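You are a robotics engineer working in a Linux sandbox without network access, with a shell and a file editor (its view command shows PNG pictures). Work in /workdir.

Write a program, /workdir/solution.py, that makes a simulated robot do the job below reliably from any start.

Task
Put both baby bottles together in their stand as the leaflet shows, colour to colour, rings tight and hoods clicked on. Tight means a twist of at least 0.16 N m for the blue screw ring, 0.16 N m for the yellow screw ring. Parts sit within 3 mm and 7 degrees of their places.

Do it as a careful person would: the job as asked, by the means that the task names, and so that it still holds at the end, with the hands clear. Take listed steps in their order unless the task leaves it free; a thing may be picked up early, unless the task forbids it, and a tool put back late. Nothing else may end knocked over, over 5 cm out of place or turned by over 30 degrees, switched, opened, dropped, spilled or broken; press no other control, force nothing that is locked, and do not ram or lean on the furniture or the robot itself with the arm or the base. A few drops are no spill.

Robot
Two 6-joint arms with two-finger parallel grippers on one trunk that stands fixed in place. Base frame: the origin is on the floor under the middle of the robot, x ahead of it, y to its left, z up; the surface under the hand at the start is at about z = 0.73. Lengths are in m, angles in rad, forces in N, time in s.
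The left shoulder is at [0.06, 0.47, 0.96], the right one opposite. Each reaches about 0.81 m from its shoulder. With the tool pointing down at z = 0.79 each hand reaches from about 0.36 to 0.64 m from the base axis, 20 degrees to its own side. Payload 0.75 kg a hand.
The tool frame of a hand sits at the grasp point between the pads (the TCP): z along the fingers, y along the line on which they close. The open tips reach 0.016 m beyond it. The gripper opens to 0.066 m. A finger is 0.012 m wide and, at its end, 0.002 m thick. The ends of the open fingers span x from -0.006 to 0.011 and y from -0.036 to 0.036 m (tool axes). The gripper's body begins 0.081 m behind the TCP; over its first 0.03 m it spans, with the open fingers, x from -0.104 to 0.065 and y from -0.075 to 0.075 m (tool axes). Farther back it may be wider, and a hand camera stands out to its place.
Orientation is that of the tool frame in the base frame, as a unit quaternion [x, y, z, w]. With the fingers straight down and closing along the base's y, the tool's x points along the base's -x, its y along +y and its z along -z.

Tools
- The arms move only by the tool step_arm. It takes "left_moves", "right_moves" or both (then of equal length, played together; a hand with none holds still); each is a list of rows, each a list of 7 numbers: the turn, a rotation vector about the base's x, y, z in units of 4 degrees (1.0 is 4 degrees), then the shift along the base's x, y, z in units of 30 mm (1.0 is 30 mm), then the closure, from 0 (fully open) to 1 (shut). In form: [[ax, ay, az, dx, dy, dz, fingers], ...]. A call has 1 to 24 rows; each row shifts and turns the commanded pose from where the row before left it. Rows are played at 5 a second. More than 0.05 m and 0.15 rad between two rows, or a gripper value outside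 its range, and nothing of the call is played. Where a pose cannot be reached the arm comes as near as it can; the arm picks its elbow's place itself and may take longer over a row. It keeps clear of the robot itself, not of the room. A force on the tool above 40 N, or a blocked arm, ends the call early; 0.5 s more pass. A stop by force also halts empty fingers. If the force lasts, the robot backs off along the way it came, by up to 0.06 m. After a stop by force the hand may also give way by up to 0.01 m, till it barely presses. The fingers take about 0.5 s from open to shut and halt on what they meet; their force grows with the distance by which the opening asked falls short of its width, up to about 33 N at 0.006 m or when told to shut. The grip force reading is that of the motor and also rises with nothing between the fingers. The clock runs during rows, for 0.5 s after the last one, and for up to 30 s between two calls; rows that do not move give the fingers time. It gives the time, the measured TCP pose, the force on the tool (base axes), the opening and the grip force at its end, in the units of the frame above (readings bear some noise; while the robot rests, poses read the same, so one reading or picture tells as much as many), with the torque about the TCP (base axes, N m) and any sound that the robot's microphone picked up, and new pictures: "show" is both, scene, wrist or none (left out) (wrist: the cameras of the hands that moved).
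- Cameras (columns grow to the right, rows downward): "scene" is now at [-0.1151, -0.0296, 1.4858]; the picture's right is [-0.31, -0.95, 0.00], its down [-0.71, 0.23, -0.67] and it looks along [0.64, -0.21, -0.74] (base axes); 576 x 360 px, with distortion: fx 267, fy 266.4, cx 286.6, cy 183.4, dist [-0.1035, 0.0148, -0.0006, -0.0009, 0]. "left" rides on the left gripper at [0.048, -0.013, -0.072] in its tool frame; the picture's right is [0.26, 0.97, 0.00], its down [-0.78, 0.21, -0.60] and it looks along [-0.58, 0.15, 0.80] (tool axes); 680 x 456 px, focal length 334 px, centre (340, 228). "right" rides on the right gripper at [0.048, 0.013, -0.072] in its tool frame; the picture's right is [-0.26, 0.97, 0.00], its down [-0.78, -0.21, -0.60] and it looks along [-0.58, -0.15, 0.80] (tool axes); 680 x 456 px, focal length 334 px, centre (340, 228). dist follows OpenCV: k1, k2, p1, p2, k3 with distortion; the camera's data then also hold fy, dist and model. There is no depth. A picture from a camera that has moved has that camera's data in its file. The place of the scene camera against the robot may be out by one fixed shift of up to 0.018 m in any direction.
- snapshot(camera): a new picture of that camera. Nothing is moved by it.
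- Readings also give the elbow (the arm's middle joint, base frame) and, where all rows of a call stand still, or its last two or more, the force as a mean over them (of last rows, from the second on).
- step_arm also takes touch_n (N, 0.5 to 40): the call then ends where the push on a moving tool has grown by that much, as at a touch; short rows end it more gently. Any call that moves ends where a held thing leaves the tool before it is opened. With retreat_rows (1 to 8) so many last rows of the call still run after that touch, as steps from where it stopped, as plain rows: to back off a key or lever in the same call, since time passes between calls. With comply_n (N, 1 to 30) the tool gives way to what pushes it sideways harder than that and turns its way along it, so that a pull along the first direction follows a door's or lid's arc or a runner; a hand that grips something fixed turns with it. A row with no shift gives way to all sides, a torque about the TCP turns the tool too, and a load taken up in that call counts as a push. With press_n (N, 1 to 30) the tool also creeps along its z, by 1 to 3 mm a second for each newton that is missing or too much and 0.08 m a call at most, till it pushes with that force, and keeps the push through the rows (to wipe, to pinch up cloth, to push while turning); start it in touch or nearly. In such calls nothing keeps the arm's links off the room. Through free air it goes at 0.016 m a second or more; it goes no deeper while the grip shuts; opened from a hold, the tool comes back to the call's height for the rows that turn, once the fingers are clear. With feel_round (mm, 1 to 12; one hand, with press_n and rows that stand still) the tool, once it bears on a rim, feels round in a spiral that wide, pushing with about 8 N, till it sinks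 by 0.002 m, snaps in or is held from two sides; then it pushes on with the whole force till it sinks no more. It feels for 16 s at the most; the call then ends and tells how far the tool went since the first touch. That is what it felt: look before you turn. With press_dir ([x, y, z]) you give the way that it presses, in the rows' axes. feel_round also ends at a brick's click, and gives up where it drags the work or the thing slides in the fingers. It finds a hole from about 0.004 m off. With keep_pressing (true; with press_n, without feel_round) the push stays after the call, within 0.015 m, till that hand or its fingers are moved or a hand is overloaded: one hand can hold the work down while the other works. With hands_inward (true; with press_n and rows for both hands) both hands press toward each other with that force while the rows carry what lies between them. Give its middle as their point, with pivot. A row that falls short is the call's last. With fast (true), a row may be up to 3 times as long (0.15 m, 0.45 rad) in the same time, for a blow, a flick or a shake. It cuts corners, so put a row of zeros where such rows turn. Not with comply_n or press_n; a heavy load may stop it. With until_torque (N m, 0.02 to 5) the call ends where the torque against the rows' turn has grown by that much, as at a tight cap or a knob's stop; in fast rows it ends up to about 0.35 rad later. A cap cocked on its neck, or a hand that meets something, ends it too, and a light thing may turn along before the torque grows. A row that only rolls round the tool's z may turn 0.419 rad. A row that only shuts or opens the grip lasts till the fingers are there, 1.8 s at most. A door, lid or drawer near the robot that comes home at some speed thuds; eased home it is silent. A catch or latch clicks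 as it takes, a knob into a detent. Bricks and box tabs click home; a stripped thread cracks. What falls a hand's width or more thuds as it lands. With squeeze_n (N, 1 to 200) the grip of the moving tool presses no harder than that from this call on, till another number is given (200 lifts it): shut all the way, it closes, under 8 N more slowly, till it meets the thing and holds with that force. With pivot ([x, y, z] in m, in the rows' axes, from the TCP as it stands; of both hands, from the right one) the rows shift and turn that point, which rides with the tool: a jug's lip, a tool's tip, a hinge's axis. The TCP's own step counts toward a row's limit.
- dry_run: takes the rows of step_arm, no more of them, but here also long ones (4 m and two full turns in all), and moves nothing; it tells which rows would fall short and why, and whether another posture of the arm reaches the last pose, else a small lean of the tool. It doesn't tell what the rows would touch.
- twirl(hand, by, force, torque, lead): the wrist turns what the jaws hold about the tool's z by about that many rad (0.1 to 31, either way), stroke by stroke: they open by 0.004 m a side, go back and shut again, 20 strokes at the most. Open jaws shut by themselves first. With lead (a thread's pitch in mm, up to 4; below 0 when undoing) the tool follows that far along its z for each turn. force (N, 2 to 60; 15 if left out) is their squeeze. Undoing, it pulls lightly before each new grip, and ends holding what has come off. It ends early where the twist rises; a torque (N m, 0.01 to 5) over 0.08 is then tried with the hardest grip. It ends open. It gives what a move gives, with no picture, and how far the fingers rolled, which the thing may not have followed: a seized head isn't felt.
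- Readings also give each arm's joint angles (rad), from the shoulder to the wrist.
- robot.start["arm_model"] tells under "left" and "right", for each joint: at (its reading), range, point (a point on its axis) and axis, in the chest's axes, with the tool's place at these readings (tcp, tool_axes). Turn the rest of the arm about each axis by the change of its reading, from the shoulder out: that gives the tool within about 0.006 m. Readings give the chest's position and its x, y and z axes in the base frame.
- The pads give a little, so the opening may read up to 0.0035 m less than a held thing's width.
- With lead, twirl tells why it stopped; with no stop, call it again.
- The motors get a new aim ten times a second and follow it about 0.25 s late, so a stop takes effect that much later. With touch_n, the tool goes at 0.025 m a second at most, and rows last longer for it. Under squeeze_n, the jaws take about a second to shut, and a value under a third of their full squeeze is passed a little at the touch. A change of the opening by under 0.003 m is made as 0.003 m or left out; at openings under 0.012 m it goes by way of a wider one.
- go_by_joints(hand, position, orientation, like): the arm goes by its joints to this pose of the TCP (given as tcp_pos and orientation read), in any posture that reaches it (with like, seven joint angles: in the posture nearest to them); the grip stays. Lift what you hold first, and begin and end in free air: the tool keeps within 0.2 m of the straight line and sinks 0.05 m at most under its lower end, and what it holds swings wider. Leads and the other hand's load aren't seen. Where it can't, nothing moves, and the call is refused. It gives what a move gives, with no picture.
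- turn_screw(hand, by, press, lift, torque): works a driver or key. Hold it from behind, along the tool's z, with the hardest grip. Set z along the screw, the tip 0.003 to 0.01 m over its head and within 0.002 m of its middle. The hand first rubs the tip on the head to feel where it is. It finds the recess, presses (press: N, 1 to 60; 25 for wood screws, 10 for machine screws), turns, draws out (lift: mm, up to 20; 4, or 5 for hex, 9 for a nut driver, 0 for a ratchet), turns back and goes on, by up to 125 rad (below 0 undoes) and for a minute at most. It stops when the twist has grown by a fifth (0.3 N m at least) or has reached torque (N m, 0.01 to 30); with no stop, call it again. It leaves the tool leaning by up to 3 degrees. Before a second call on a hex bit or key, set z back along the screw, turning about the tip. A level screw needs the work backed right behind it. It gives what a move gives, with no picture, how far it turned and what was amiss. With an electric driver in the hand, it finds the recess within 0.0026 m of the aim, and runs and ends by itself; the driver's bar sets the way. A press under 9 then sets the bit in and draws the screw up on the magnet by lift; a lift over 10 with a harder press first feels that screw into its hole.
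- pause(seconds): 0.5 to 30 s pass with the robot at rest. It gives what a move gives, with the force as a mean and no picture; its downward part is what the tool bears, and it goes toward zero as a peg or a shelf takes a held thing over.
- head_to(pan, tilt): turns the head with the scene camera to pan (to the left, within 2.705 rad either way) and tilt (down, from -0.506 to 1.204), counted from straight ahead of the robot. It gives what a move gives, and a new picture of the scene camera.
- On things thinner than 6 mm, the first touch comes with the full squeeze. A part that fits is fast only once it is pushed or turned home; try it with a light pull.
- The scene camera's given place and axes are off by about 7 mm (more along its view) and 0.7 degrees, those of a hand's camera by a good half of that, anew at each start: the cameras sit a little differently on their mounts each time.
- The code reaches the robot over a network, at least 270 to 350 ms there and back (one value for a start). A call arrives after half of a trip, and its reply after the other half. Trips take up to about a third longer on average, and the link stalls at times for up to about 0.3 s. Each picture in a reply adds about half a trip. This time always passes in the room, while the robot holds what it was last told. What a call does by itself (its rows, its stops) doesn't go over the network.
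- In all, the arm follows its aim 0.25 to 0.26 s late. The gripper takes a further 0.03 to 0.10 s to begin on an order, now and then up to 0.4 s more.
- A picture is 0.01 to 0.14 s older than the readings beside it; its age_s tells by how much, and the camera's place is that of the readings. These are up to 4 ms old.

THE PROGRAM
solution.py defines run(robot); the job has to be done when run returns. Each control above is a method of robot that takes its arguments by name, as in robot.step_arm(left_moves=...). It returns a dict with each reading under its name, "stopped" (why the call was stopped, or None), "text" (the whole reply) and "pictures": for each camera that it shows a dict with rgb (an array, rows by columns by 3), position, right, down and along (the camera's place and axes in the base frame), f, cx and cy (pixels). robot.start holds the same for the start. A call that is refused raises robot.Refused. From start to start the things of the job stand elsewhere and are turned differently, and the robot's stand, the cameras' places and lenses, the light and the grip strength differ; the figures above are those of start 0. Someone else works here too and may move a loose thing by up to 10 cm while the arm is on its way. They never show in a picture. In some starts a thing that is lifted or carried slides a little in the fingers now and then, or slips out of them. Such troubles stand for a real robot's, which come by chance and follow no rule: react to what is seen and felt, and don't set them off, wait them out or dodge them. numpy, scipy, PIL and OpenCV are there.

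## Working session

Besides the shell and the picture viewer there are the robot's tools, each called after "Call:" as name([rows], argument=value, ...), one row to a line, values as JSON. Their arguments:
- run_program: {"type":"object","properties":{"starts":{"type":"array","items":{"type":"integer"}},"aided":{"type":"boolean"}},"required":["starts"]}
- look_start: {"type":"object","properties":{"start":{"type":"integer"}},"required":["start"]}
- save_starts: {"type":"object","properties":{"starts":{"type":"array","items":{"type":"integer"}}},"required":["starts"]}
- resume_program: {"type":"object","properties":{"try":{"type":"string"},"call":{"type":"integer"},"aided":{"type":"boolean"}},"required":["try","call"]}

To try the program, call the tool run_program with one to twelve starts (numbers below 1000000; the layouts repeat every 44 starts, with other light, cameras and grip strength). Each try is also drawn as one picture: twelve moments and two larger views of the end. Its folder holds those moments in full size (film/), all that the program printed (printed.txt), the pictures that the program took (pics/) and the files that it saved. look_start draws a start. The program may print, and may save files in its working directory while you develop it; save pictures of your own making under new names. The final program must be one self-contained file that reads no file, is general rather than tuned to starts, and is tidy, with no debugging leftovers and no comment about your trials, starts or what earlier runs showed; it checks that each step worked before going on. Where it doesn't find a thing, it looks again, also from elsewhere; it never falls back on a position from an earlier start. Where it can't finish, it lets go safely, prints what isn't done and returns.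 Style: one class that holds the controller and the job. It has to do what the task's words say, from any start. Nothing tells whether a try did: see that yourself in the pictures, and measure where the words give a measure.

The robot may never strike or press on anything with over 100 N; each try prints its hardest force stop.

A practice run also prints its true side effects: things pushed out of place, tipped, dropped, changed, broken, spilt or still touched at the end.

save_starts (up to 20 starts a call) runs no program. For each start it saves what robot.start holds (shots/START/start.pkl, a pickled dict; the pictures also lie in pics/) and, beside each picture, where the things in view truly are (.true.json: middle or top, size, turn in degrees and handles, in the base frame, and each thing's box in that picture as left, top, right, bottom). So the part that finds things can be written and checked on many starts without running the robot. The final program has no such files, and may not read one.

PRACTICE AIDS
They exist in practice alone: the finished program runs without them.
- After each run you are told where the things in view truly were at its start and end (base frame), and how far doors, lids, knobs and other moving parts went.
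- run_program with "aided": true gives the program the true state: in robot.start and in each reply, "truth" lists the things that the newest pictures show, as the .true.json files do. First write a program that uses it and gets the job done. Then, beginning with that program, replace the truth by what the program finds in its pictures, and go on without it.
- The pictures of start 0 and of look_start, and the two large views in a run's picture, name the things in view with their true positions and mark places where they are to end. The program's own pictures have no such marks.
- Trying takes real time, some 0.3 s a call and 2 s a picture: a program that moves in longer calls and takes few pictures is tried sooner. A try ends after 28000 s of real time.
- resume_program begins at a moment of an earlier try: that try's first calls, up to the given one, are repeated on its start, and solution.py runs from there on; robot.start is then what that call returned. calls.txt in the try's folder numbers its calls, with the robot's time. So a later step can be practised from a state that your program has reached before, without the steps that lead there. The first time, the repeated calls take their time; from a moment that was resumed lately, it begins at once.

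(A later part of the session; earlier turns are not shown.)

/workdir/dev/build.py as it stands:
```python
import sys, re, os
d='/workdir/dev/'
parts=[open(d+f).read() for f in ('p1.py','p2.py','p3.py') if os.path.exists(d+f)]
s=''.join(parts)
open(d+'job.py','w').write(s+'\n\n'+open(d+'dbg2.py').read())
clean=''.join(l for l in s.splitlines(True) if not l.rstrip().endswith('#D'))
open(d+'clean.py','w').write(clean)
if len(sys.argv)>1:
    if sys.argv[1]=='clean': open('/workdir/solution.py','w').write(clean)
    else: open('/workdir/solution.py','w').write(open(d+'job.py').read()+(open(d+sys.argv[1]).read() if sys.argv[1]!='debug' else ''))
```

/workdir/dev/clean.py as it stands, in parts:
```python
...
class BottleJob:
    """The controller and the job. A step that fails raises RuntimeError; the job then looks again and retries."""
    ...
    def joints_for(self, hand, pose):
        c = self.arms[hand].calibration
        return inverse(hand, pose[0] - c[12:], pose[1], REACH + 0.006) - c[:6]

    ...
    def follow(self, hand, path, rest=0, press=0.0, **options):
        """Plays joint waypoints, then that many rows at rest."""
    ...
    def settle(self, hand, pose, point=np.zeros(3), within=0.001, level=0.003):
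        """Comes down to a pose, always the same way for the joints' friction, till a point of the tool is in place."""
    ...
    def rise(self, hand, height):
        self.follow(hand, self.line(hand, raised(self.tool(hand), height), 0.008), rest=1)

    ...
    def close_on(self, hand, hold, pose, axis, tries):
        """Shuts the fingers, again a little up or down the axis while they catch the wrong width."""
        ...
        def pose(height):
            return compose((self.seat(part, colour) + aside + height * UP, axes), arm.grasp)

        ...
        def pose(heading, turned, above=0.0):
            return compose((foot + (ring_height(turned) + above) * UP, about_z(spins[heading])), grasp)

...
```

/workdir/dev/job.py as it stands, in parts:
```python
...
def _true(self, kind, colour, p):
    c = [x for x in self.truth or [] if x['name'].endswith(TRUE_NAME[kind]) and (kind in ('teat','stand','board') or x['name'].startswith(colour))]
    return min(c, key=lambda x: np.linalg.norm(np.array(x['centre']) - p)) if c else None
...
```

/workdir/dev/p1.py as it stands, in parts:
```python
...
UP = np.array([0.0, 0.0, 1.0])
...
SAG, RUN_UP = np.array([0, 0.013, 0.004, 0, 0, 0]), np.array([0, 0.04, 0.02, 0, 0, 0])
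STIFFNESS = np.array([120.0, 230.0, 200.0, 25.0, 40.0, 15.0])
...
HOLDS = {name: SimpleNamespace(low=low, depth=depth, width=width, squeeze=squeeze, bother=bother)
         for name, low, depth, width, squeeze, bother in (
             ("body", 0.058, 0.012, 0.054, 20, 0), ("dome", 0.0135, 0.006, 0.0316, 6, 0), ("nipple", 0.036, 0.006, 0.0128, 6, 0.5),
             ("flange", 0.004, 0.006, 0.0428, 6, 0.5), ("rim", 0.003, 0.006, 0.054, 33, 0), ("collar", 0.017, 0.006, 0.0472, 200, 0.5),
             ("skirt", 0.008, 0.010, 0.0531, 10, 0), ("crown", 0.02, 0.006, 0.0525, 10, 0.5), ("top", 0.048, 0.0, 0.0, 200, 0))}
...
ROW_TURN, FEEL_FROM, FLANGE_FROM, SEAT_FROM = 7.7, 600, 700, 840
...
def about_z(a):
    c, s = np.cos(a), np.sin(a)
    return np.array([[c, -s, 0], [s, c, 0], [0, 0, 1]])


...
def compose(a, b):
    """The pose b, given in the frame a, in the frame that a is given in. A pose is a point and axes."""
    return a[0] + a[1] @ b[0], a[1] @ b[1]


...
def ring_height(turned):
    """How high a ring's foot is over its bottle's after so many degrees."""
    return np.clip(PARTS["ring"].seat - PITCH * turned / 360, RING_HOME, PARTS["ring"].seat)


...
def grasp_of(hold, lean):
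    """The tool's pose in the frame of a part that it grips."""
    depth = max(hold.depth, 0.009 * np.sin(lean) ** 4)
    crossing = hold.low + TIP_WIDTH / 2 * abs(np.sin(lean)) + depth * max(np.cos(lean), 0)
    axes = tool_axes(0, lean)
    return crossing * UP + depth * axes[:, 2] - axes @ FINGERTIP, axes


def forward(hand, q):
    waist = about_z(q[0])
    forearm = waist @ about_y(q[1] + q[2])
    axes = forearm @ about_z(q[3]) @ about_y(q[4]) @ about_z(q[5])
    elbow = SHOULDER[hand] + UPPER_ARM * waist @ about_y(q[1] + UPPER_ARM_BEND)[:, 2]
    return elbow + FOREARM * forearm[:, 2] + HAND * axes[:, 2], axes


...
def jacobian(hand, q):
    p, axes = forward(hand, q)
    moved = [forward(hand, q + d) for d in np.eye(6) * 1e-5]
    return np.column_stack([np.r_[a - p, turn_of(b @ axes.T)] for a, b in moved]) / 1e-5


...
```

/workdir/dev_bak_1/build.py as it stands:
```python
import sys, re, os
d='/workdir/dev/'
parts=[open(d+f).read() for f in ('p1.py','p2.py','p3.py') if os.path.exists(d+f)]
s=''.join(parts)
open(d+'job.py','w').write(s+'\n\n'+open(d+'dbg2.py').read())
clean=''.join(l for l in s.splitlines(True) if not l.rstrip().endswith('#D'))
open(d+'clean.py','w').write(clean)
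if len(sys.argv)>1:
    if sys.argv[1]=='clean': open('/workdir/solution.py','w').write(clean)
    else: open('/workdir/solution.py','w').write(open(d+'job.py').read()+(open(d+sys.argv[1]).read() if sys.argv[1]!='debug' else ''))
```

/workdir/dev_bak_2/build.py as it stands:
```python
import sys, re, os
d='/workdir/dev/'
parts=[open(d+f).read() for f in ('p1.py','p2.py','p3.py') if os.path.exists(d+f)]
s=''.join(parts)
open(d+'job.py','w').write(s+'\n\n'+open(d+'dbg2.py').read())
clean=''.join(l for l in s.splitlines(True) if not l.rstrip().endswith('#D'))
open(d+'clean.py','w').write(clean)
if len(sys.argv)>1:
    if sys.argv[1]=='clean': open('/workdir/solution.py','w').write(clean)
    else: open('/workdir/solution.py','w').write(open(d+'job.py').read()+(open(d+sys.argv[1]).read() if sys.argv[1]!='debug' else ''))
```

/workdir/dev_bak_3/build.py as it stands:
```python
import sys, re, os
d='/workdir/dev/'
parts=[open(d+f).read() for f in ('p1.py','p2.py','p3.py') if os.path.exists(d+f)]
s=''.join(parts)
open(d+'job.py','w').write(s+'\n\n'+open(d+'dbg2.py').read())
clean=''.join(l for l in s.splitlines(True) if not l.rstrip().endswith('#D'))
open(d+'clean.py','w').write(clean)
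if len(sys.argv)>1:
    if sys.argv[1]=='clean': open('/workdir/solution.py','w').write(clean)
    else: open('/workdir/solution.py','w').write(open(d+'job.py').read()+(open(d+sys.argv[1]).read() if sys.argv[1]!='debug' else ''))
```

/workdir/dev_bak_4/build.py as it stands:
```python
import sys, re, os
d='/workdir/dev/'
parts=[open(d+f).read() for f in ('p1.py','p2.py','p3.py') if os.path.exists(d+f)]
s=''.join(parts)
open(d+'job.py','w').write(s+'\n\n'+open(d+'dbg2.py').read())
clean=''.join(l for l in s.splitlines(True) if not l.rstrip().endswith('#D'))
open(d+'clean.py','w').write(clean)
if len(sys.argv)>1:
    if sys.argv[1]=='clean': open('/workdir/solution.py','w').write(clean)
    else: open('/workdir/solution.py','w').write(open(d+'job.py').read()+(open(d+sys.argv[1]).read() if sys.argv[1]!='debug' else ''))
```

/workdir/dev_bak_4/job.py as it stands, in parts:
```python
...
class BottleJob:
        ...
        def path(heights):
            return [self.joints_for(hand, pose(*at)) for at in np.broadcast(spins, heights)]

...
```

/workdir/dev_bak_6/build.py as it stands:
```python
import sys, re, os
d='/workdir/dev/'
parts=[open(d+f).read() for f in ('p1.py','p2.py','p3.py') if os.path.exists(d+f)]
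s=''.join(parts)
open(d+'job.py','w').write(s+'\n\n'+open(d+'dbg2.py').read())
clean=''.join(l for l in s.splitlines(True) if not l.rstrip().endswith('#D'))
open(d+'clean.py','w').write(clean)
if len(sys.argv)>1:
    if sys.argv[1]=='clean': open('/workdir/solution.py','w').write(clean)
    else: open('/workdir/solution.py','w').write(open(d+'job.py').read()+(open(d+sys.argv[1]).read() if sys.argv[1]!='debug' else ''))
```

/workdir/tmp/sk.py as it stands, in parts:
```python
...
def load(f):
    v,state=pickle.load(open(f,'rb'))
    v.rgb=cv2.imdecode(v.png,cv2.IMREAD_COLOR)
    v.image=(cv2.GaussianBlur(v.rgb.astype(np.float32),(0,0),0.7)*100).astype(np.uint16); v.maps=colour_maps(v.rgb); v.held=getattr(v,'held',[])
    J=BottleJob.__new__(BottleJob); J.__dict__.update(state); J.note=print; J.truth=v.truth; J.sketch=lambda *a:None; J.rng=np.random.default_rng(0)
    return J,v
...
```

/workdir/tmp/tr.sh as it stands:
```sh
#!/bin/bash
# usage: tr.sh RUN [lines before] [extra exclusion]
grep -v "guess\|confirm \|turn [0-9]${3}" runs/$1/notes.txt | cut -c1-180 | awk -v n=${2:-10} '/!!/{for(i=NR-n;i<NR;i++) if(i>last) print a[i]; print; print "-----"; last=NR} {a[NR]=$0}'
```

```bash
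cd /workdir; for r in 060_start17 060_start4 060_start8; do echo "#### $r"; sh tmp/tr.sh $r 12 | cut -c1-210; done
```

```text
#### 060_start17
      lowered miss [ 0.7 -0.6  2.1] F [-6.8, 5.3, 2.8] w 0.0661
      gripped 0.0529 33.1
      held 0.94 w 0.0529 foot [ 4.7  0.  17.8] -> [ 4.  -0.1 18.8] axis [-0.199  0.    -0.98 ] -> [-0.174 -0.001 -0.985]
   plan yellow ring->yellow left lean 0.17 low 0.003 cost 0.00+0.66 from [0.571 0.174 0.747] to [ 0.361 -0.037  0.74 ] tilt 0.00 early False
      held 0.93 w 0.0529 foot [ 4.  -0.1 18.8] -> [ 3.8 -0.1 19. ] axis [-0.174 -0.001 -0.985] -> [-0.167 -0.001 -0.986]
      settle 0 miss [-3.6  2.8 -3.5] 0.004
      settle 1 miss [ 0.8 -0.7  0.5] 0.007
      lower 13 miss [ 0.7 -0.2 -0.8] F [0.5, -0.5, 2.2] w 0.0529
      lower 2 miss [ 1.  -0.7  0.4] F [-1.0, 2.0, 2.2] w 0.0529
      lowered miss [ 0.5 -0.1 -0.6] F [-4.6, 8.3, 6.7] w 0.0529
   plan yellow ring->yellow right lean 0.20 low 0.003 cost 0.04+0.06 from [ 0.361 -0.037  0.74 ] to [ 0.497 -0.105  0.856] tilt 0.00 early False
      near yellow ring 0.00 moved [0. 0. 0.]
  !! the yellow ring isn't where it was t=967.3 calls=395
-----
      held 0.99 w 0.0512 foot [15.   0.  20.5] -> [14.9  0.1 20.5] axis [-0.564  0.    -0.826] -> [-0.562 -0.001 -0.827]
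      held 0.96 w 0.0512 foot [14.9  0.1 20.5] -> [14.9  0.  20.7] axis [-0.562 -0.001 -0.827] -> [-0.562 -0.001 -0.827]
      stand 0.91 True moved [-0.7 -1.   0.7] yaw -1.6
      settle 0 miss [-0.9 -4.8 -2.9] 0.011
      settle 1 miss [ 0.5 -0.5 -1.1] 0.013
      held 0.96 w 0.0512 foot [14.9  0.  20.7] -> [14.9  0.1 20.5] axis [-0.562 -0.001 -0.827] -> [-0.561 -0.003 -0.828]
      stand 0.87 True moved [ 0.3  0.  -0.1] yaw -1.6
      settle 0 miss [ 0.1 -0.7  0.5] 0.013
      held 0.96 w 0.0529 foot [14.9  0.1 20.5] -> [15.2  0.2 20.3] axis [-0.561 -0.003 -0.828] -> [-0.562 -0.003 -0.827]
      stand 0.83 True moved [-0.1  0.1 -0. ] yaw -1.7
      lined up 0.012 [-0.2  0.5 -0.3] tilt 0.009 TRUE d [-1.  0.] z 0.874 tilt 1 mine z 0.8746
      lower 2 miss [-1.1 -1.7 -4.8] F [1.5, 1.5, 4.0] w 0.0529
  !! the blue hood didn't go into its seat t=1344.5 calls=551
-----
#### 060_start4
      lower 59 miss [ 0.3 -0.3  0.1] F [1.2, -0.3, 1.7] w 0.0658
      lower 48 miss [-0.6  0.1 -0.4] F [0.8, 0.8, 2.4] w 0.0658
      lower 36 miss [-0.5  0.2  0.1] F [1.0, -0.9, 1.4] w 0.0658
      lower 25 miss [ 0.3 -0.5  0.9] F [0.5, -0.6, 1.3] w 0.0658
      lower 13 miss [-0.3  0.2 -0.4] F [1.3, -1.1, 2.7] w 0.0658
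      lower 2 miss [-0.3 -0.2 -0.1] F [0.9, -0.2, 1.7] w 0.0658
      lowered miss [ 0.6 -0.7  2.1] F [0.6, -0.1, 2.9] w 0.0658
      gripped 0.0528 18.6
      held 0.93 w 0.0528 foot [16.5  0.  70.6] -> [16.1  0.4 70.9] axis [-0.199  0.    -0.98 ] -> [-0.207 -0.007 -0.978]
   plan blue bottle->blue left lean 0.21 low 0.058 cost 0.00+0.05 from [0.437 0.151 0.75 ] to [0.454 0.044 0.748] tilt 0.00 early False
      held 0.89 w 0.0528 foot [16.1  0.4 70.9] -> [17.3 -0.  94.3] axis [-0.207 -0.007 -0.978] -> [-0.183  0.003 -0.983]
      held 0.90 w 0.0528 foot [17.3 -0.  94.3] -> [18.1 -1.1 93.9] axis [-0.183  0.003 -0.983] -> [-0.186  0.014 -0.982]
  !! the blue bottle slid in the fingers t=275.7 calls=97
-----
      stand 0.81 True moved [ 0.3 -0.4  0.1] yaw 1.0
      settle 0 miss [ 2.1  0.4 -0. ] 0.009
      settle 1 miss [ 0.5 -0.3 -0.6] 0.009
      held 0.82 w 0.0516 foot [ 9.   0.2 30.6] -> [ 9.9  0.4 30. ] axis [-0.199 -0.004 -0.98 ] -> [-0.2   -0.005 -0.98 ]
      stand 0.82 True moved [ 0.  -0.2  0.1] yaw 1.1
      lined up 0.012 [-1.4 -0.4  0.5] tilt 0.008 TRUE d [1. 0.] z 0.874 tilt 0 mine z 0.8754
      settle 0 miss [ 1.2 -0.7  0.5] 0.006
      settle 1 miss [-0.1 -0.5 -0.8] 0.008
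      held 0.76 w 0.0516 foot [ 9.9  0.4 30. ] -> [10.   0.4 29.9] axis [-0.2   -0.005 -0.98 ] -> [-0.201 -0.005 -0.98 ]
      stand 0.84 True moved [-0.1 -0.3  0.2] yaw 1.1
      lined up 0.012 [0.  0.4 0.3] tilt 0.007 TRUE d [2. 1.] z 0.874 tilt 0 mine z 0.8754
      lower 2 miss [-0.7 -1.6 -5. ] F [1.6, 1.0, 6.6] w 0.0516
  !! the yellow hood didn't go into its seat t=1412.5 calls=585
-----
      stand 0.84 True moved [-0.1 -0.2  0. ] yaw 0.8
      settle 0 miss [ 1.7  0.  -2.2] 0.002
      settle 1 miss [-0.2  0.5  1.9] 0.005
      held 0.86 w 0.0518 foot [ 6.4 -0.1 22.9] -> [ 8.6  0.3 29.4] axis [-0.197 -0.009 -0.98 ] -> [-0.196 -0.008 -0.981]
      stand 0.83 True moved [ 0.1 -0.3  0.2] yaw 0.9
      lined up 0.012 [-1.1 -1.1 -9.4] tilt 0.004 TRUE d [-1. -1.] z 0.863 tilt 4 mine z 0.8655
      settle 0 miss [-0.   1.1 -0.2] 0.004
      settle 1 miss [ 0.3 -0.2 -0.7] 0.003
      held 0.78 w 0.0516 foot [ 8.6  0.3 29.4] -> [ 9.8  0.5 31.9] axis [-0.196 -0.008 -0.981] -> [-0.196 -0.011 -0.981]
      stand 0.85 True moved [-0.1 -0.2  0.2] yaw 0.9
      lined up 0.012 [-0.7 -0.1 -2.6] tilt 0.002 TRUE d [1. 0.] z 0.869 tilt 4 mine z 0.8726
      lower 2 miss [-0.7 -1.3 -4.8] F [1.1, 1.5, 5.3] w 0.0516
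  !! the yellow hood didn't go into its seat t=1508.3 calls=624
-----
      settle 0 miss [0.1 0.2 0.5] 0.003
      lower 45 miss [-0.2  0.1 -0.6] F [0.1, 1.5, 2.6] w 0.0655
      lower 34 miss [-0.1  0.3 -0.2] F [0.5, 1.8, 2.1] w 0.0655
      lower 24 miss [ 0.3  0.  -0. ] F [-0.2, 0.3, 2.7] w 0.0655
      lower 13 miss [-0.   0.1  0.2] F [-0.1, 1.6, 2.6] w 0.0655
      lower 2 miss [-0.1  0.5  0.6] F [0.2, 0.9, 2.5] w 0.0655
      lowered miss [0.  0.3 1.2] F [1.3, 0.2, 1.3] w 0.0655
      gripped 0.0514 8.4
      held 0.94 w 0.0514 foot [ 5.1  0.  21.8] -> [ 4.7 -0.1 22.3] axis [-0.199  0.    -0.98 ] -> [-0.198 -0.001 -0.98 ]
   plan yellow hood->yellow right lean 0.20 low 0.008 cost 0.00+0.08 from [ 0.309 -0.077  0.752] to [ 0.453 -0.063  0.863] tilt 0.00 early False
      held 0.71 w 0.0509 foot [ 4.7 -0.1 22.3] -> [ 5.4  0.1 25.8] axis [-0.198 -0.001 -0.98 ] -> [-0.199 -0.001 -0.98 ]
      held 0.57 w 0.0509 foot [ 5.4  0.1 25.8] -> [ 5.4  0.2 25.9] axis [-0.199 -0.001 -0.98 ] -> [-0.2   -0.004 -0.98 ]
  !! the yellow hood isn't seen clearly in the fingers t=1571.5 calls=651
-----
#### 060_start8
   plan yellow bottle->yellow right lean 0.20 low 0.058 cost 0.08+0.04 from [ 0.422 -0.338  0.729] to [ 0.457 -0.073  0.748] tilt 0.00 early False
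      near yellow bottle 0.80 moved [-1.   2.5  1.5]
      settle 0 miss [ 0.3  0.1 -0.7] 0.014
      lower 59 miss [-0.8  0.2 -0.4] F [1.0, 0.2, 2.3] w 0.0658
      lower 48 miss [-2.   1.7  0. ] F [0.8, -0.7, 2.0] w 0.0658
      lower 36 miss [-0.9  0.8  0.7] F [1.2, -0.8, 1.8] w 0.0658
      lower 25 miss [-0.7 -0.1  0.3] F [0.7, 0.3, 1.8] w 0.0658
      lower 13 miss [-0.3 -0.4 -0.6] F [0.8, -1.1, 2.3] w 0.0658
      lower 2 miss [ 0.  -0.4 -0.4] F [0.3, 0.5, 3.0] w 0.0658
      lowered miss [ 0.7 -0.4  1.2] F [0.5, 0.4, 3.3] w 0.0658
      gripped 0.0530 18.6
      held 0.50 w 0.053 foot [16.8  0.  71.1] -> [18.3  0.3 71.6] axis [-0.199  0.    -0.98 ] -> [-0.216  0.001 -0.976]
  !! the yellow bottle isn't seen clearly in the fingers t=355.4 calls=129
-----
```

```bash
cd /workdir; cat > tmp/tt.py <<'E'
import sys,glob,pickle; sys.path.insert(0,'dev')
import job, numpy as np
run,a,b=sys.argv[1],int(sys.argv[2]),int(sys.argv[3]); col=sys.argv[4]
for f in sorted(glob.glob(f'runs/{run}/dbg/0*_stand.pkl')):
    c=int(f.split('/')[-1][:4])
    if not a<=c<=b: continue
    v,st=pickle.load(open(f,'rb'))
    T=v.truth or []
    bo=[x for x in T if x['name']==col+' baby bottle']
    if not bo: continue
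    bo=bo[0]; near=[x for x in T if np.linalg.norm(np.array(x['centre'][:2])-bo['centre'][:2])<.02]
    print(c,' | '.join(f"{x['name'].split()[-1]} {x['centre']} {x['foot_top_z']} t{x['tilt']} y{x['yaw']}" for x in near))
print(near[0])
E
python3 tmp/tt.py 060_start8 240 400 blue; python3 tmp/tt.py 060_start8 430 520 yellow; grep -n "" runs/060_start8/calls.txt | sed -n '300,345p' | cut -c1-150
```

```text
240 bottle [0.451, 0.039, 0.804] [0.748, 0.86] t0 y134.0 | teat [0.451, 0.04, 0.878] [0.854, 0.903] t0 y0.0
257 bottle [0.451, 0.039, 0.804] [0.748, 0.86] t0 y134.0 | teat [0.451, 0.04, 0.878] [0.854, 0.903] t0 y0.0
259 bottle [0.451, 0.039, 0.804] [0.748, 0.86] t0 y134.0 | teat [0.451, 0.04, 0.878] [0.854, 0.903] t0 y0.0
262 bottle [0.451, 0.039, 0.804] [0.748, 0.86] t0 y134.0 | teat [0.451, 0.04, 0.878] [0.854, 0.903] t0 y0.0 | ring [0.453, 0.041, 0.922] [0.91, 0.933] t1 y166.0
265 bottle [0.451, 0.04, 0.804] [0.748, 0.86] t0 y134.0 | teat [0.451, 0.04, 0.878] [0.854, 0.903] t0 y-1.0 | ring [0.451, 0.04, 0.878] [0.867, 0.889] t1 y163.0
271 bottle [0.451, 0.04, 0.804] [0.748, 0.86] t0 y134.0 | teat [0.451, 0.04, 0.878] [0.854, 0.903] t0 y-2.0 | ring [0.451, 0.04, 0.865] [0.855, 0.876] t0 y163.0
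276 bottle [0.451, 0.04, 0.804] [0.748, 0.86] t0 y134.0 | teat [0.451, 0.04, 0.878] [0.854, 0.903] t0 y-2.0 | ring [0.451, 0.04, 0.865] [0.855, 0.876] t0 y163.0
278 bottle [0.451, 0.04, 0.804] [0.748, 0.86] t0 y134.0 | teat [0.451, 0.04, 0.878] [0.854, 0.903] t0 y-2.0 | ring [0.451, 0.04, 0.865] [0.855, 0.876] t0 y163.0
282 bottle [0.451, 0.04, 0.804] [0.748, 0.86] t0 y134.0 | teat [0.451, 0.04, 0.878] [0.854, 0.903] t0 y-2.0 | ring [0.451, 0.04, 0.865] [0.855, 0.876] t0 y163.0
290 bottle [0.45, 0.04, 0.804] [0.748, 0.86] t0 y133.0 | teat [0.45, 0.04, 0.878] [0.854, 0.903] t0 y-3.0 | ring [0.45, 0.04, 0.864] [0.854, 0.875] t0 y40.0
298 bottle [0.45, 0.04, 0.804] [0.748, 0.86] t0 y131.0 | teat [0.45, 0.04, 0.878] [0.854, 0.903] t0 y-4.0 | ring [0.45, 0.04, 0.863] [0.853, 0.874] t0 y-84.0
306 bottle [0.45, 0.039, 0.804] [0.748, 0.86] t0 y130.0 | teat [0.45, 0.04, 0.878] [0.854, 0.903] t0 y-5.0 | ring [0.45, 0.039, 0.862] [0.852, 0.873] t0 y153.0
314 bottle [0.45, 0.04, 0.804] [0.748, 0.86] t0 y129.0 | teat [0.45, 0.04, 0.878] [0.854, 0.903] t0 y-5.0 | ring [0.45, 0.04, 0.861] [0.851, 0.872] t0 y29.0
323 bottle [0.45, 0.04, 0.804] [0.748, 0.86] t0 y128.0 | teat [0.45, 0.039, 0.878] [0.854, 0.903] t0 y-6.0 | ring [0.45, 0.04, 0.86] [0.85, 0.871] t0 y-93.0
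342 bottle [0.45, 0.04, 0.804] [0.748, 0.86] t0 y124.0 | teat [0.45, 0.04, 0.878] [0.854, 0.903] t0 y-10.0 | ring [0.45, 0.04, 0.859] [0.849, 0.87] t0 y141.0
354 bottle [0.45, 0.04, 0.804] [0.748, 0.86] t0 y79.0 | teat [0.449, 0.04, 0.878] [0.854, 0.903] t0 y-55.0 | ring [0.45, 0.04, 0.859] [0.849, 0.87] t0 y96.0
372 bottle [0.451, 0.04, 0.804] [0.748, 0.86] t0 y-161.0 | teat [0.451, 0.04, 0.878] [0.854, 0.903] t0 y66.0 | ring [0.451, 0.04, 0.859] [0.849, 0.87] t0 y-143.0
387 bottle [0.45, 0.04, 0.804] [0.748, 0.86] t0 y-72.0 | teat [0.45, 0.04, 0.878] [0.854, 0.903] t0 y154.0 | ring [0.45, 0.04, 0.859] [0.849, 0.87] t0 y-54.0
395 bottle [0.449, 0.039, 0.804] [0.748, 0.86] t0 y-101.0 | teat [0.449, 0.039, 0.878] [0.854, 0.903] t0 y125.0 | ring [0.449, 0.039, 0.859] [0.849, 0.87] t0 y-84.0
{'name': 'blue baby bottle', 'centre': [0.449, 0.039, 0.804], 'size': [0.054, 0.054, 0.112], 'yaw': -101.0, 'tilt': 0, 'foot_top_z': [0.748, 0.86]}
434 teat [0.451, -0.07, 0.878] [0.854, 0.903] t0 y-22.0 | bottle [0.451, -0.07, 0.804] [0.748, 0.86] t0 y108.0
436 teat [0.451, -0.07, 0.878] [0.854, 0.903] t0 y-22.0 | bottle [0.451, -0.07, 0.804] [0.748, 0.86] t0 y108.0
439 teat [0.451, -0.07, 0.878] [0.854, 0.903] t0 y-22.0 | bottle [0.451, -0.07, 0.804] [0.748, 0.86] t0 y108.0 | ring [0.451, -0.068, 0.923] [0.912, 0.934] t1 y-92.0
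445 teat [0.45, -0.069, 0.878] [0.854, 0.903] t0 y-19.0 | bottle [0.45, -0.07, 0.804] [0.748, 0.86] t0 y108.0 | ring [0.451, -0.07, 0.878] [0.867, 0.89] t2 y-92.0
451 teat [0.451, -0.07, 0.878] [0.854, 0.903] t0 y-21.0 | bottle [0.45, -0.069, 0.804] [0.748, 0.86] t0 y108.0 | ring [0.45, -0.069, 0.865] [0.855, 0.876] t0 y-92.0
457 teat [0.451, -0.07, 0.878] [0.854, 0.903] t0 y-21.0 | bottle [0.45, -0.069, 0.804] [0.748, 0.86] t0 y108.0 | ring [0.45, -0.069, 0.865] [0.855, 0.876] t0 y-92.0
459 teat [0.451, -0.07, 0.878] [0.854, 0.903] t0 y-21.0 | bottle [0.45, -0.069, 0.804] [0.748, 0.86] t0 y108.0 | ring [0.45, -0.069, 0.865] [0.855, 0.876] t0 y-92.0
463 teat [0.451, -0.07, 0.878] [0.854, 0.903] t0 y-21.0 | bottle [0.45, -0.069, 0.804] [0.748, 0.86] t0 y108.0 | ring [0.45, -0.069, 0.865] [0.855, 0.876] t0 y-92.0
473 teat [0.449, -0.071, 0.878] [0.854, 0.903] t0 y-22.0 | bottle [0.449, -0.07, 0.804] [0.748, 0.86] t0 y106.0 | ring [0.449, -0.07, 0.864] [0.853, 0.874] t0 y69.0
483 teat [0.449, -0.07, 0.878] [0.854, 0.903] t0 y-24.0 | bottle [0.45, -0.07, 0.804] [0.748, 0.86] t0 y104.0 | ring [0.45, -0.07, 0.862] [0.852, 0.873] t0 y-131.0
493 teat [0.45, -0.07, 0.878] [0.854, 0.903] t0 y-26.0 | bottle [0.449, -0.07, 0.804] [0.748, 0.86] t0 y102.0 | ring [0.449, -0.07, 0.861] [0.85, 0.871] t0 y33.0
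516 teat [0.451, -0.07, 0.878] [0.854, 0.903] t0 y-31.0 | bottle [0.45, -0.07, 0.804] [0.748, 0.86] t0 y97.0 | ring [0.45, -0.07, 0.859] [0.849, 0.87] t0 y-167.0
{'name': 'bottle teat', 'centre': [0.451, -0.07, 0.878], 'size': [0.043, 0.043, 0.049], 'yaw': -31.0, 'tilt': 0, 'foot_top_z': [0.854, 0.903]}
300:300 768.2 s step_arm
301:301 773.0 s step_arm
302:302 774.4 s step_arm
303:303 776.1 s step_arm
304:304 777.9 s step_arm
305:305 782.1 s step_arm
306:306 783.1 s step_arm
307:307 787.0 s step_arm
308:308 788.7 s step_arm
309:309 793.4 s step_arm
310:310 794.8 s step_arm
311:311 796.4 s step_arm
312:312 798.1 s step_arm
313:313 802.4 s step_arm
314:314 803.5 s step_arm
315:315 807.2 s step_arm
316:316 809.0 s step_arm
317:317 813.5 s step_arm
318:318 814.6 s step_arm
319:319 816.0 s step_arm
320:320 818.0 s step_arm
321:321 819.7 s step_arm
322:322 824.0 s step_arm
323:323 825.0 s step_arm
324:324 828.7 s step_arm
325:325 832.3 s step_arm
326:326 835.9 s step_arm
327:327 839.5 s step_arm
328:328 843.2 s step_arm
329:329 844.9 s step_arm
330:330 846.9 s step_arm
331:331 848.1 s step_arm
332:332 849.4 s step_arm
333:333 850.6 s step_arm
334:334 852.0 s step_arm
335:335 853.2 s step_arm
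336:336 854.5 s step_arm
337:337 855.8 s step_arm
338:338 857.2 s step_arm
339:339 858.4 s step_arm
340:340 860.0 s step_arm
341:341 864.2 s step_arm
342:342 865.3 s step_arm
343:343 869.0 s step_arm
344:344 872.6 s step_arm
345:345 876.2 s step_arm
```

```bash
cd /workdir; cat dev/r_z1.py; ls runs | tail -32 | tr '\n' ' '; grep -E "^== tighten|stroke|count" runs/060_start8/notes.txt | grep -v turn | head -12; ls runs/060_start8/dbg | sed -n '/^027/p;/^028/p;/^03[234]/p;/^cp/p' | tr '\n' ' '
```

```text
def fine(self, hand, path, heights, friction):
    if heights[-1] > 0.1012: return OLD(self, hand, path, heights, friction)
    def go(q, press, tag):
        self.follow(hand, [q], press=press, show='wrist'); self.truth=self.reading['truth']; r=self.reading
        self.note(f"  fine {tag} q6 {np.degrees(self.joints(hand)[5]):.0f} Fz {r[hand+'_ft_force'][2]} Tz {r[hand+'_ft_torque'][2]} z {self.tool(hand)[0][2]*1000:.1f} {self.true_ring('yellow')[:40]}")
        return r[hand+'_ft_torque'][2]
    first=max(0,(heights>0.1017).sum()-1)
    self.follow(hand, path[:1]*3+path[:first+1], press=np.r_[6,13,20,[26]*(first+1)])
    n=0
    for i in range(first+1,len(path)):
        n+=go(path[i],26,i)>.3
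        if n>=3: break
    if n>=3:
        for j in range(i-1,max(-1,i-14),-1): go(path[j],26,j)
        for k in range(j+1,len(path)): go(path[k],26,k)
        raise SystemExit
    self.follow(hand, [path[i]] * 3, press=26 * np.array([2, 1, 0]) / 3)
    return i, False
OLD=BottleJob.stroke; BottleJob.stroke=fine
def run(robot):
    resume(robot, CP)
CP='/workdir/runs/045_start28/dbg/cp_396.pkl'
038_start42 038_start9 039_start38 040_start38 041_start9 042_start38 043_start38 044_start38 045_start21 045_start28 045_start38 045_start9 046_start28 047_start28 048_start28 049_start28 050_start28 051_start28 052_start28 053_start28 054_start28 055_start28 056_start28 057_start28 058_start28 058_start9 059_start17 059_start21 059_start9 060_start17 060_start4 060_start8 == tighten the blue ring  call 271 t=692.2 cpu 72
   stroke left lean 0.20 spins 0.25 -1.90
   count 0 off [-0.4 -0.6  1. ] TRUE z 0.855 rel 29 bottle 134.0 [0.451, 0.04, 0.804] stand yaw -90.0
   count 121 off [-1.  -0.7  0.8] TRUE z 0.854 rel 267 bottle 133.0 [0.45, 0.04, 0.804] stand yaw -90.0
   count 242 off [-1.8 -0.9  0.9] TRUE z 0.853 rel 145 bottle 131.0 [0.45, 0.04, 0.804] stand yaw -90.0
   count 364 off [-1.9 -0.7  1.1] TRUE z 0.852 rel 23 bottle 130.0 [0.45, 0.039, 0.804] stand yaw -90.0
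   count 485 off [-1.4 -0.1  0.5] TRUE z 0.851 rel 260 bottle 129.0 [0.45, 0.04, 0.804] stand yaw -90.0
   count 606 off [-1.  -0.9  0.5] TRUE z 0.85 rel 139 bottle 128.0 [0.45, 0.04, 0.804] stand yaw -90.0
   count 727 off [-1.3 -0.1  0.7] TRUE z 0.849 rel 17 bottle 124.0 [0.45, 0.04, 0.804] stand yaw -90.0
   count 733 off [-1.1  0.1  0.4] TRUE z 0.849 rel 17 bottle 79.0 [0.45, 0.04, 0.804] stand yaw -90.0
   count 735 off [-0.2  0.6  0.5] TRUE z 0.849 rel 18 bottle -161.0 [0.451, 0.04, 0.804] stand yaw -90.0
   count 737 off [-1.5 -0.3  1.2] TRUE z 0.849 rel 18 bottle -72.0 [0.45, 0.04, 0.804] stand yaw -90.0
0271_seat.pkl 0271_stand.pkl 0276_stand.pkl 0278_stand.pkl 0282_stand.pkl 0323_stand.pkl 0342_stand.pkl cp_0.pkl cp_113.pkl cp_171.pkl cp_204.pkl cp_240.pkl cp_271.pkl cp_395.pkl cp_44.pkl cp_451.pkl cp_531.pkl cp_563.pkl cp_579.pkl cp_619.pkl 
```

```bash
cd /workdir; for r in 060_start17 060_start4; do echo "### $r"; grep -E "^== tighten|turn -?[0-9]|count|  ring " runs/$r/notes.txt | cut -c1-170 | grep -vE "count [0-5]?[0-9]?[0-9] "; done
```

```text
### 060_start17
== tighten the blue ring  call 254 t=639.6 cpu 49
      turn 2 F [-4.2, 3.0, 20.2] T [-0.06, -0.32, 0.11] want 22 press 18 count 610 rise -0.04 stalls 0
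      turn 2 F [-4.9, 3.1, 23.8] T [-0.01, -0.36, 0.18] want 22 press 19 count 625 rise 0.03 stalls 0
      turn 1 F [-6.7, 4.0, 21.9] T [-0.03, -0.21, 0.13] want 22 press 18 count 633 rise -0.02 stalls 0
   count 633 off [-3.3  0.1  0.5] TRUE z 0.85 rel 175 bottle -23.0 [0.498, -0.01, 0.804] stand yaw -90.0
      turn 2 F [5.9, -7.1, 22.7] T [0.2, -0.13, 0.09] want 22 press 17 count 646 rise -0.05 stalls 0
      turn 2 F [6.0, -7.1, 21.8] T [0.2, -0.08, 0.09] want 22 press 16 count 662 rise -0.05 stalls 0
      turn 2 F [2.0, -3.3, 16.1] T [0.08, -0.15, 0.04] want 18 press 13 count 677 rise -0.09 stalls 0
      turn 2 F [-1.7, 1.2, 14.4] T [-0.02, -0.18, 0.09] want 15 press 11 count 692 rise -0.03 stalls 0
      turn 2 F [-3.7, 2.0, 15.9] T [0.02, -0.16, 0.13] want 15 press 11 count 708 rise 0.00 stalls 0
      turn 2 F [-3.5, 3.0, 15.4] T [-0.01, -0.11, 0.11] want 15 press 10 count 723 rise -0.02 stalls 0
   count 723 off [-3.3 -0.1  0.1] TRUE z 0.849 rel 84 bottle -24.0 [0.498, -0.01, 0.804] stand yaw -90.0
      turn 2 F [3.8, -5.3, 15.5] T [0.09, -0.08, 0.11] want 15 press 10 count 737 rise -0.02 stalls 0
      turn 2 F [3.8, -5.6, 14.6] T [0.08, 0.01, 0.11] want 15 press 10 count 752 rise -0.02 stalls 0
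      turn 2 F [5.0, -5.8, 14.2] T [0.08, 0.08, 0.1] want 15 press 10 count 767 rise -0.03 stalls 0
      turn 2 F [-2.0, -0.2, 14.4] T [-0.1, -0.31, 0.12] want 15 press 10 count 783 rise -0.01 stalls 0
      turn 2 F [-2.0, 0.6, 14.7] T [0.06, -0.32, 0.15] want 16 press 12 count 798 rise 0.02 stalls 0
      turn 2 F [-4.6, 1.5, 18.9] T [-0.01, -0.18, 0.2] want 18 press 15 count 814 rise 0.07 stalls 0
   count 814 off [-3.1  0.4 -0.2] TRUE z 0.849 rel 0 bottle -30.0 [0.498, -0.009, 0.804] stand yaw -90.0
      turn 2 F [5.6, -7.1, 19.1] T [0.13, -0.1, 0.15] want 20 press 15 count 827 rise 0.02 stalls 0
      turn 2 F [8.0, -9.1, 21.8] T [0.17, -0.15, 0.15] want 22 press 18 count 842 rise 0.02 stalls 0
      turn 2 F [9.8, -9.4, 25.7] T [0.33, -0.16, 0.29] want 25 press 21 count 850 rise 0.16 stalls 1
      turn 2 F [-4.8, 2.5, 25.6] T [-0.04, -0.41, 0.4] want 28 press 24 count 850 rise 0.27 stalls 2
      turn 2 F [-6.9, 1.9, 29.0] T [-0.13, -0.15, 0.4] want 29 press 26 count 850 rise 0.27 stalls 3
   ring 0.94 height 100.5 -> 100.8 TRUE z 0.849 rel 331 bottle -74.0 [0.494, -0.008, 0.804] stand yaw -93.0
== tighten the yellow ring  call 448 t=1103.2 cpu 66
      turn 2 F [-4.9, -4.1, 19.3] T [0.19, -0.24, 0.16] want 22 press 17 count 608 rise 0.04 stalls 0
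      turn 2 F [-5.9, -4.9, 21.9] T [0.03, -0.15, 0.12] want 22 press 19 count 623 rise 0.00 stalls 0
      turn 2 F [0.1, 0.2, 23.5] T [-0.01, 0.06, 0.1] want 22 press 19 count 639 rise -0.01 stalls 0
      turn 2 F [-5.2, -4.7, 20.0] T [0.09, -0.13, 0.17] want 22 press 18 count 654 rise 0.05 stalls 0
      turn 2 F [0.8, -0.2, 22.8] T [-0.05, 0.15, 0.11] want 20 press 17 count 670 rise -0.00 stalls 0
      turn 2 F [1.6, 1.8, 14.9] T [-0.08, -0.05, 0.05] want 16 press 11 count 685 rise -0.06 stalls 0
      turn 2 F [1.0, 1.3, 14.6] T [0.01, -0.12, 0.13] want 15 press 11 count 700 rise 0.02 stalls 0
      turn 2 F [5.1, 5.0, 16.0] T [-0.1, 0.06, 0.08] want 15 press 11 count 716 rise -0.03 stalls 0
      turn 2 F [-1.2, -1.6, 14.0] T [0.02, 0.04, 0.13] want 15 press 11 count 731 rise 0.02 stalls 0
      turn 2 F [2.7, 2.0, 16.3] T [0.1, -0.03, 0.12] want 15 press 11 count 747 rise 0.01 stalls 0
      turn 2 F [3.8, 4.4, 16.3] T [0.1, 0.1, 0.13] want 15 press 10 count 762 rise 0.02 stalls 0
      turn 2 F [5.5, 4.4, 16.0] T [0.14, 0.19, 0.12] want 15 press 10 count 777 rise 0.01 stalls 0
      turn 2 F [4.6, 4.8, 14.9] T [0.14, 0.04, 0.12] want 15 press 9 count 793 rise 0.01 stalls 0
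   count 793 off [ 0.1 -0.1  0.3] TRUE z 0.849 rel 62 bottle -126.0 [0.489, -0.116, 0.804] stand yaw -93.0
      turn 2 F [0.4, 0.1, 19.1] T [-0.16, 0.08, 0.12] want 17 press 12 count 806 rise 0.01 stalls 0
      turn 2 F [-4.8, -3.7, 17.2] T [0.06, -0.13, 0.16] want 20 press 13 count 822 rise 0.05 stalls 0
      turn 2 F [-4.7, -4.2, 20.9] T [0.03, -0.11, 0.17] want 22 press 17 count 837 rise 0.06 stalls 0
      turn 2 F [-8.2, -6.5, 23.9] T [0.09, -0.06, 0.28] want 24 press 20 count 845 rise 0.17 stalls 1
      turn 2 F [-4.5, -3.5, 27.7] T [0.06, -0.1, 0.36] want 28 press 24 count 845 rise 0.24 stalls 2
      turn 2 F [-1.3, -1.8, 29.6] T [-0.05, -0.04, 0.35] want 29 press 25 count 845 rise 0.23 stalls 3
   ring 0.85 height 100.5 -> 103.5 TRUE z 0.849 rel 9 bottle -162.0 [0.489, -0.116, 0.804] stand yaw -93.0
### 060_start4
== tighten the blue ring  call 280 t=706.0 cpu 58
      turn 2 F [5.1, -4.9, 24.4] T [0.16, 0.07, 0.1] want 22 press 18 count 614 rise 0.01 stalls 0
      turn 2 F [4.9, -5.5, 22.5] T [0.14, 0.15, 0.12] want 22 press 17 count 629 rise 0.02 stalls 0
      turn 2 F [1.4, -1.6, 20.6] T [0.06, 0.01, 0.11] want 22 press 16 count 644 rise 0.00 stalls 0
      turn 2 F [2.6, -2.2, 22.1] T [0.0, 0.07, 0.1] want 22 press 17 count 660 rise 0.00 stalls 0
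      turn 2 F [-3.5, 3.7, 16.7] T [0.09, -0.13, 0.08] want 18 press 14 count 675 rise -0.02 stalls 0
      turn 2 F [-0.4, -1.0, 14.6] T [0.11, -0.04, 0.1] want 15 press 11 count 691 rise 0.00 stalls 0
      turn 2 F [-3.4, 3.3, 15.6] T [0.08, -0.11, 0.12] want 15 press 11 count 706 rise 0.02 stalls 0
      turn 2 F [-3.4, 3.2, 15.3] T [0.0, -0.24, 0.1] want 15 press 11 count 721 rise 0.00 stalls 0
   count 721 off [-1.9 -0.9 -0. ] TRUE z 0.849 rel 178 bottle -99.0 [0.446, 0.042, 0.804] stand yaw -90.0
      turn 2 F [3.1, -4.4, 15.7] T [0.24, 0.08, 0.1] want 15 press 10 count 735 rise 0.00 stalls 0
      turn 2 F [1.1, -0.7, 15.4] T [0.06, 0.0, 0.12] want 15 press 10 count 750 rise 0.02 stalls 0
      turn 2 F [3.5, -3.2, 15.9] T [0.23, -0.02, 0.13] want 15 press 9 count 766 rise 0.03 stalls 0
      turn 2 F [4.9, -5.2, 13.5] T [0.15, 0.05, 0.06] want 15 press 9 count 781 rise -0.04 stalls 0
      turn 2 F [1.1, -1.4, 14.5] T [0.13, 0.04, 0.12] want 16 press 11 count 796 rise 0.02 stalls 0
      turn 2 F [0.7, 0.3, 17.0] T [0.2, 0.08, 0.13] want 18 press 14 count 812 rise 0.03 stalls 0
      turn 2 F [-1.4, 2.0, 19.8] T [0.08, -0.06, 0.11] want 20 press 17 count 827 rise 0.01 stalls 0
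      turn 2 F [-3.7, 3.6, 20.4] T [0.06, -0.21, 0.14] want 23 press 19 count 843 rise 0.04 stalls 0
      turn 2 F [-4.4, 5.2, 23.1] T [-0.04, -0.32, 0.15] want 25 press 23 count 858 rise 0.05 stalls 0
      turn 1 F [-5.1, 4.1, 25.5] T [0.1, -0.18, 0.14] want 26 press 24 count 866 rise 0.04 stalls 0
   count 866 off [-2.2 -0.3  0.2] TRUE z 0.849 rel 57 bottle -122.0 [0.446, 0.042, 0.804] stand yaw -90.0
      turn 2 F [6.5, -7.5, 23.5] T [0.07, 0.06, 0.28] want 27 press 18 count 871 rise 0.18 stalls 1
      turn 2 F [8.7, -8.5, 27.6] T [-0.07, 0.21, 0.33] want 28 press 23 count 871 rise 0.23 stalls 2
      turn 2 F [7.8, -8.8, 30.0] T [0.11, 0.09, 0.33] want 29 press 24 count 871 rise 0.23 stalls 3
   ring 0.97 height 100.5 -> 102.4 TRUE z 0.849 rel 47 bottle -159.0 [0.446, 0.043, 0.804] stand yaw -90.0
== tighten the yellow ring  call 409 t=1011.7 cpu 66
      turn 2 F [4.6, 4.3, 21.9] T [0.03, 0.2, 0.05] want 22 press 15 count 608 rise -0.05 stalls 0
      turn 2 F [4.3, 5.1, 23.4] T [0.08, 0.13, 0.08] want 22 press 16 count 623 rise -0.01 stalls 0
      turn 2 F [3.6, 3.7, 20.4] T [-0.09, 0.14, 0.1] want 22 press 15 count 639 rise 0.00 stalls 0
      turn 2 F [-1.5, -1.2, 20.0] T [-0.03, 0.01, 0.09] want 22 press 16 count 654 rise -0.01 stalls 0
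      turn 2 F [-4.1, -5.4, 19.3] T [-0.01, -0.08, 0.12] want 20 press 15 count 670 rise 0.02 stalls 0
      turn 2 F [-3.5, -4.4, 16.3] T [-0.12, 0.02, 0.13] want 16 press 11 count 685 rise 0.03 stalls 0
      turn 2 F [-4.0, -5.0, 14.8] T [0.14, 0.17, 0.15] want 15 press 10 count 700 rise 0.05 stalls 0
      turn 2 F [-4.2, -4.6, 15.1] T [0.05, 0.15, 0.23] want 15 press 10 count 708 rise 0.13 stalls 1
      turn 2 F [-5.7, -7.2, 20.6] T [0.17, -0.01, 0.29] want 21 press 16 count 708 rise 0.19 stalls 2
   count 708 off [ 0.9 -0.4  0.6] TRUE z 0.849 rel 126 bottle 161.0 [0.448, -0.067, 0.804] stand yaw -90.0
      turn 2 F [4.6, 5.9, 25.3] T [-0.12, 0.19, 0.08] want 27 press 18 count 722 rise -0.02 stalls 0
      turn 2 F [4.7, 4.9, 15.6] T [-0.06, 0.07, 0.12] want 15 press 9 count 737 rise 0.02 stalls 0
      turn 2 F [4.8, 7.1, 12.9] T [-0.07, -0.05, 0.09] want 15 press 8 count 752 rise -0.01 stalls 0
      turn 2 F [4.1, 4.2, 15.5] T [0.01, -0.05, 0.11] want 15 press 10 count 768 rise 0.01 stalls 0
      turn 2 F [4.1, 4.9, 14.8] T [0.01, 0.05, 0.13] want 15 press 9 count 783 rise 0.03 stalls 0
      turn 2 F [2.3, 3.2, 17.1] T [0.03, -0.12, 0.11] want 16 press 11 count 798 rise 0.01 stalls 0
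      turn 2 F [0.4, 0.1, 17.1] T [0.03, 0.02, 0.12] want 18 press 12 count 814 rise 0.02 stalls 0
      turn 2 F [-0.1, -2.0, 18.1] T [-0.02, 0.04, 0.13] want 21 press 15 count 829 rise 0.03 stalls 0
      turn 2 F [0.3, -2.1, 22.1] T [-0.06, 0.11, 0.13] want 23 press 19 count 845 rise 0.03 stalls 0
      turn 2 F [0.6, -1.2, 26.2] T [-0.2, 0.31, 0.19] want 25 press 22 count 860 rise 0.09 stalls 0
      turn 2 F [-5.7, -8.3, 23.9] T [0.19, 0.09, 0.24] want 27 press 22 count 868 rise 0.14 stalls 1
      turn 2 F [-8.1, -10.3, 29.1] T [0.39, -0.1, 0.38] want 28 press 25 count 868 rise 0.28 stalls 2
   count 868 off [-0.9 -1.2  1.1] TRUE z 0.849 rel 335 bottle 129.0 [0.446, -0.068, 0.804] stand yaw -90.0
      turn 2 F [5.8, 5.6, 25.6] T [-0.04, 0.28, 0.23] want 29 press 18 count 881 rise 0.13 stalls 0
      turn 2 F [4.3, 4.4, 29.8] T [-0.06, 0.18, 0.32] want 29 press 22 count 889 rise 0.22 stalls 1
      turn 2 F [4.0, 2.6, 30.3] T [0.0, 0.07, 0.31] want 29 press 22 count 889 rise 0.21 stalls 2
      turn 2 F [2.8, 2.8, 29.8] T [0.01, 0.06, 0.33] want 29 press 22 count 889 rise 0.23 stalls 3
   ring 0.81 height 100.5 -> 101.9 TRUE z 0.849 rel 332 bottle 70.0 [0.449, -0.067, 0.804] stand yaw -90.0
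```

```bash
cd /workdir; cat > dev/r_j1.py <<'E'
RUN, CPN, CALL, COL = '/workdir/runs/060_start8/dbg/', 271, 342, 'blue'
def setup(robot, call):
    J = BottleJob(robot); J.__dict__.update(pickle.load(open(RUN + f'cp_{CPN}.pkl', 'rb')))
    foot = pickle.load(open(RUN + '0278_stand.pkl', 'rb'))[1]['stacks'][COL].p
    J.__dict__.update(pickle.load(open(RUN + f'{call:04d}_stand.pkl', 'rb'))[1]); J.calls = call
    hand, grasp = 'left', grasp_of(HOLDS['collar'], 0.2)
    spins = np.linspace(0.25, -1.90, 17)
    X = SimpleNamespace(J=J, hand=hand, at=0, turned=727)
    X.pose = lambda h, above=0.0: compose((foot + (ring_height(X.turned) + above) * UP, about_z(0.25 - h * np.radians(ROW_TURN))), grasp)
    def command_for(hand, q, press=0.0):
        F = press * UP - getattr(X, 'side', 0)
        return forward(hand, q - SAG - jacobian(hand, q)[:3].T @ F / STIFFNESS)
    J.command_for = command_for
    def rel():
        J.truth = J.reading['truth']; a, b, s = _true(J, 'ring', COL, 0), _true(J, 'bottle', COL, 0), _true(J, 'stand', COL, 0)
        X.rel = (a['yaw'] - b['yaw']) % 360
        return f"rel {X.rel:.0f} bottle {b['yaw']:.0f} t{b['tilt']} ring {a['centre']} {a['foot_top_z'][0]} t{a['tilt']} stand {s and s['centre'][:2]}"
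    def grip(h):
        X.side = np.zeros(3)
        step = 1 if h >= X.at else -1
        J.follow(hand, [J.joints_for(hand, X.pose(k, 0.024)) for k in range(int(X.at), int(h) + step, step)]); X.at = h
        J.settle(hand, X.pose(h), within=0.0012, level=0.0016)
        J.close_on(hand, HOLDS['collar'], X.pose(h), UP, 3)
    def bit(rows, press, side=(0, 0, 0), per=1.0, ramp=0, **kw):
        X.side = np.array(side, float)
        hs = [X.at] * ramp + [X.at + np.sign(rows) * per * (k + 1) for k in range(int(abs(rows) / per))]; X.at = hs[-1]
        J.follow(hand, [J.joints_for(hand, X.pose(h, -0.0015)) for h in hs], press=press, **kw); r = J.reading
        print(f"bit {rows} press {press} side {side} F {r[hand + '_ft_force']} T {r[hand + '_ft_torque']} {rel()}")
    def release():
        X.side = np.zeros(3)
        J.follow(hand, [J.joints_for(hand, X.pose(X.at, -0.0015))] * 3); J.grip(hand, 0.0); J.rise(hand, 0.02)
        print('released', rel())
    X.grip, X.bit, X.release = grip, bit, release
    return X
def run(robot):
    X = setup(robot, 342)
    X.grip(8); X.bit(0, 3, ramp=2, show='wrist')
    for press, side in ((3, 0), (8, 0), (8, 4), (8, -4), (14, 7), (14, -7), (20, 10), (20, -10)):
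        X.bit(-2, press, (0, side, 0), ramp=2); X.bit(-2, press, (0, side, 0)); X.bit(4, press, (0, side, 0))
    X.release()
E
python3 dev/build.py r_j1.py
```

```text
(no output)
```

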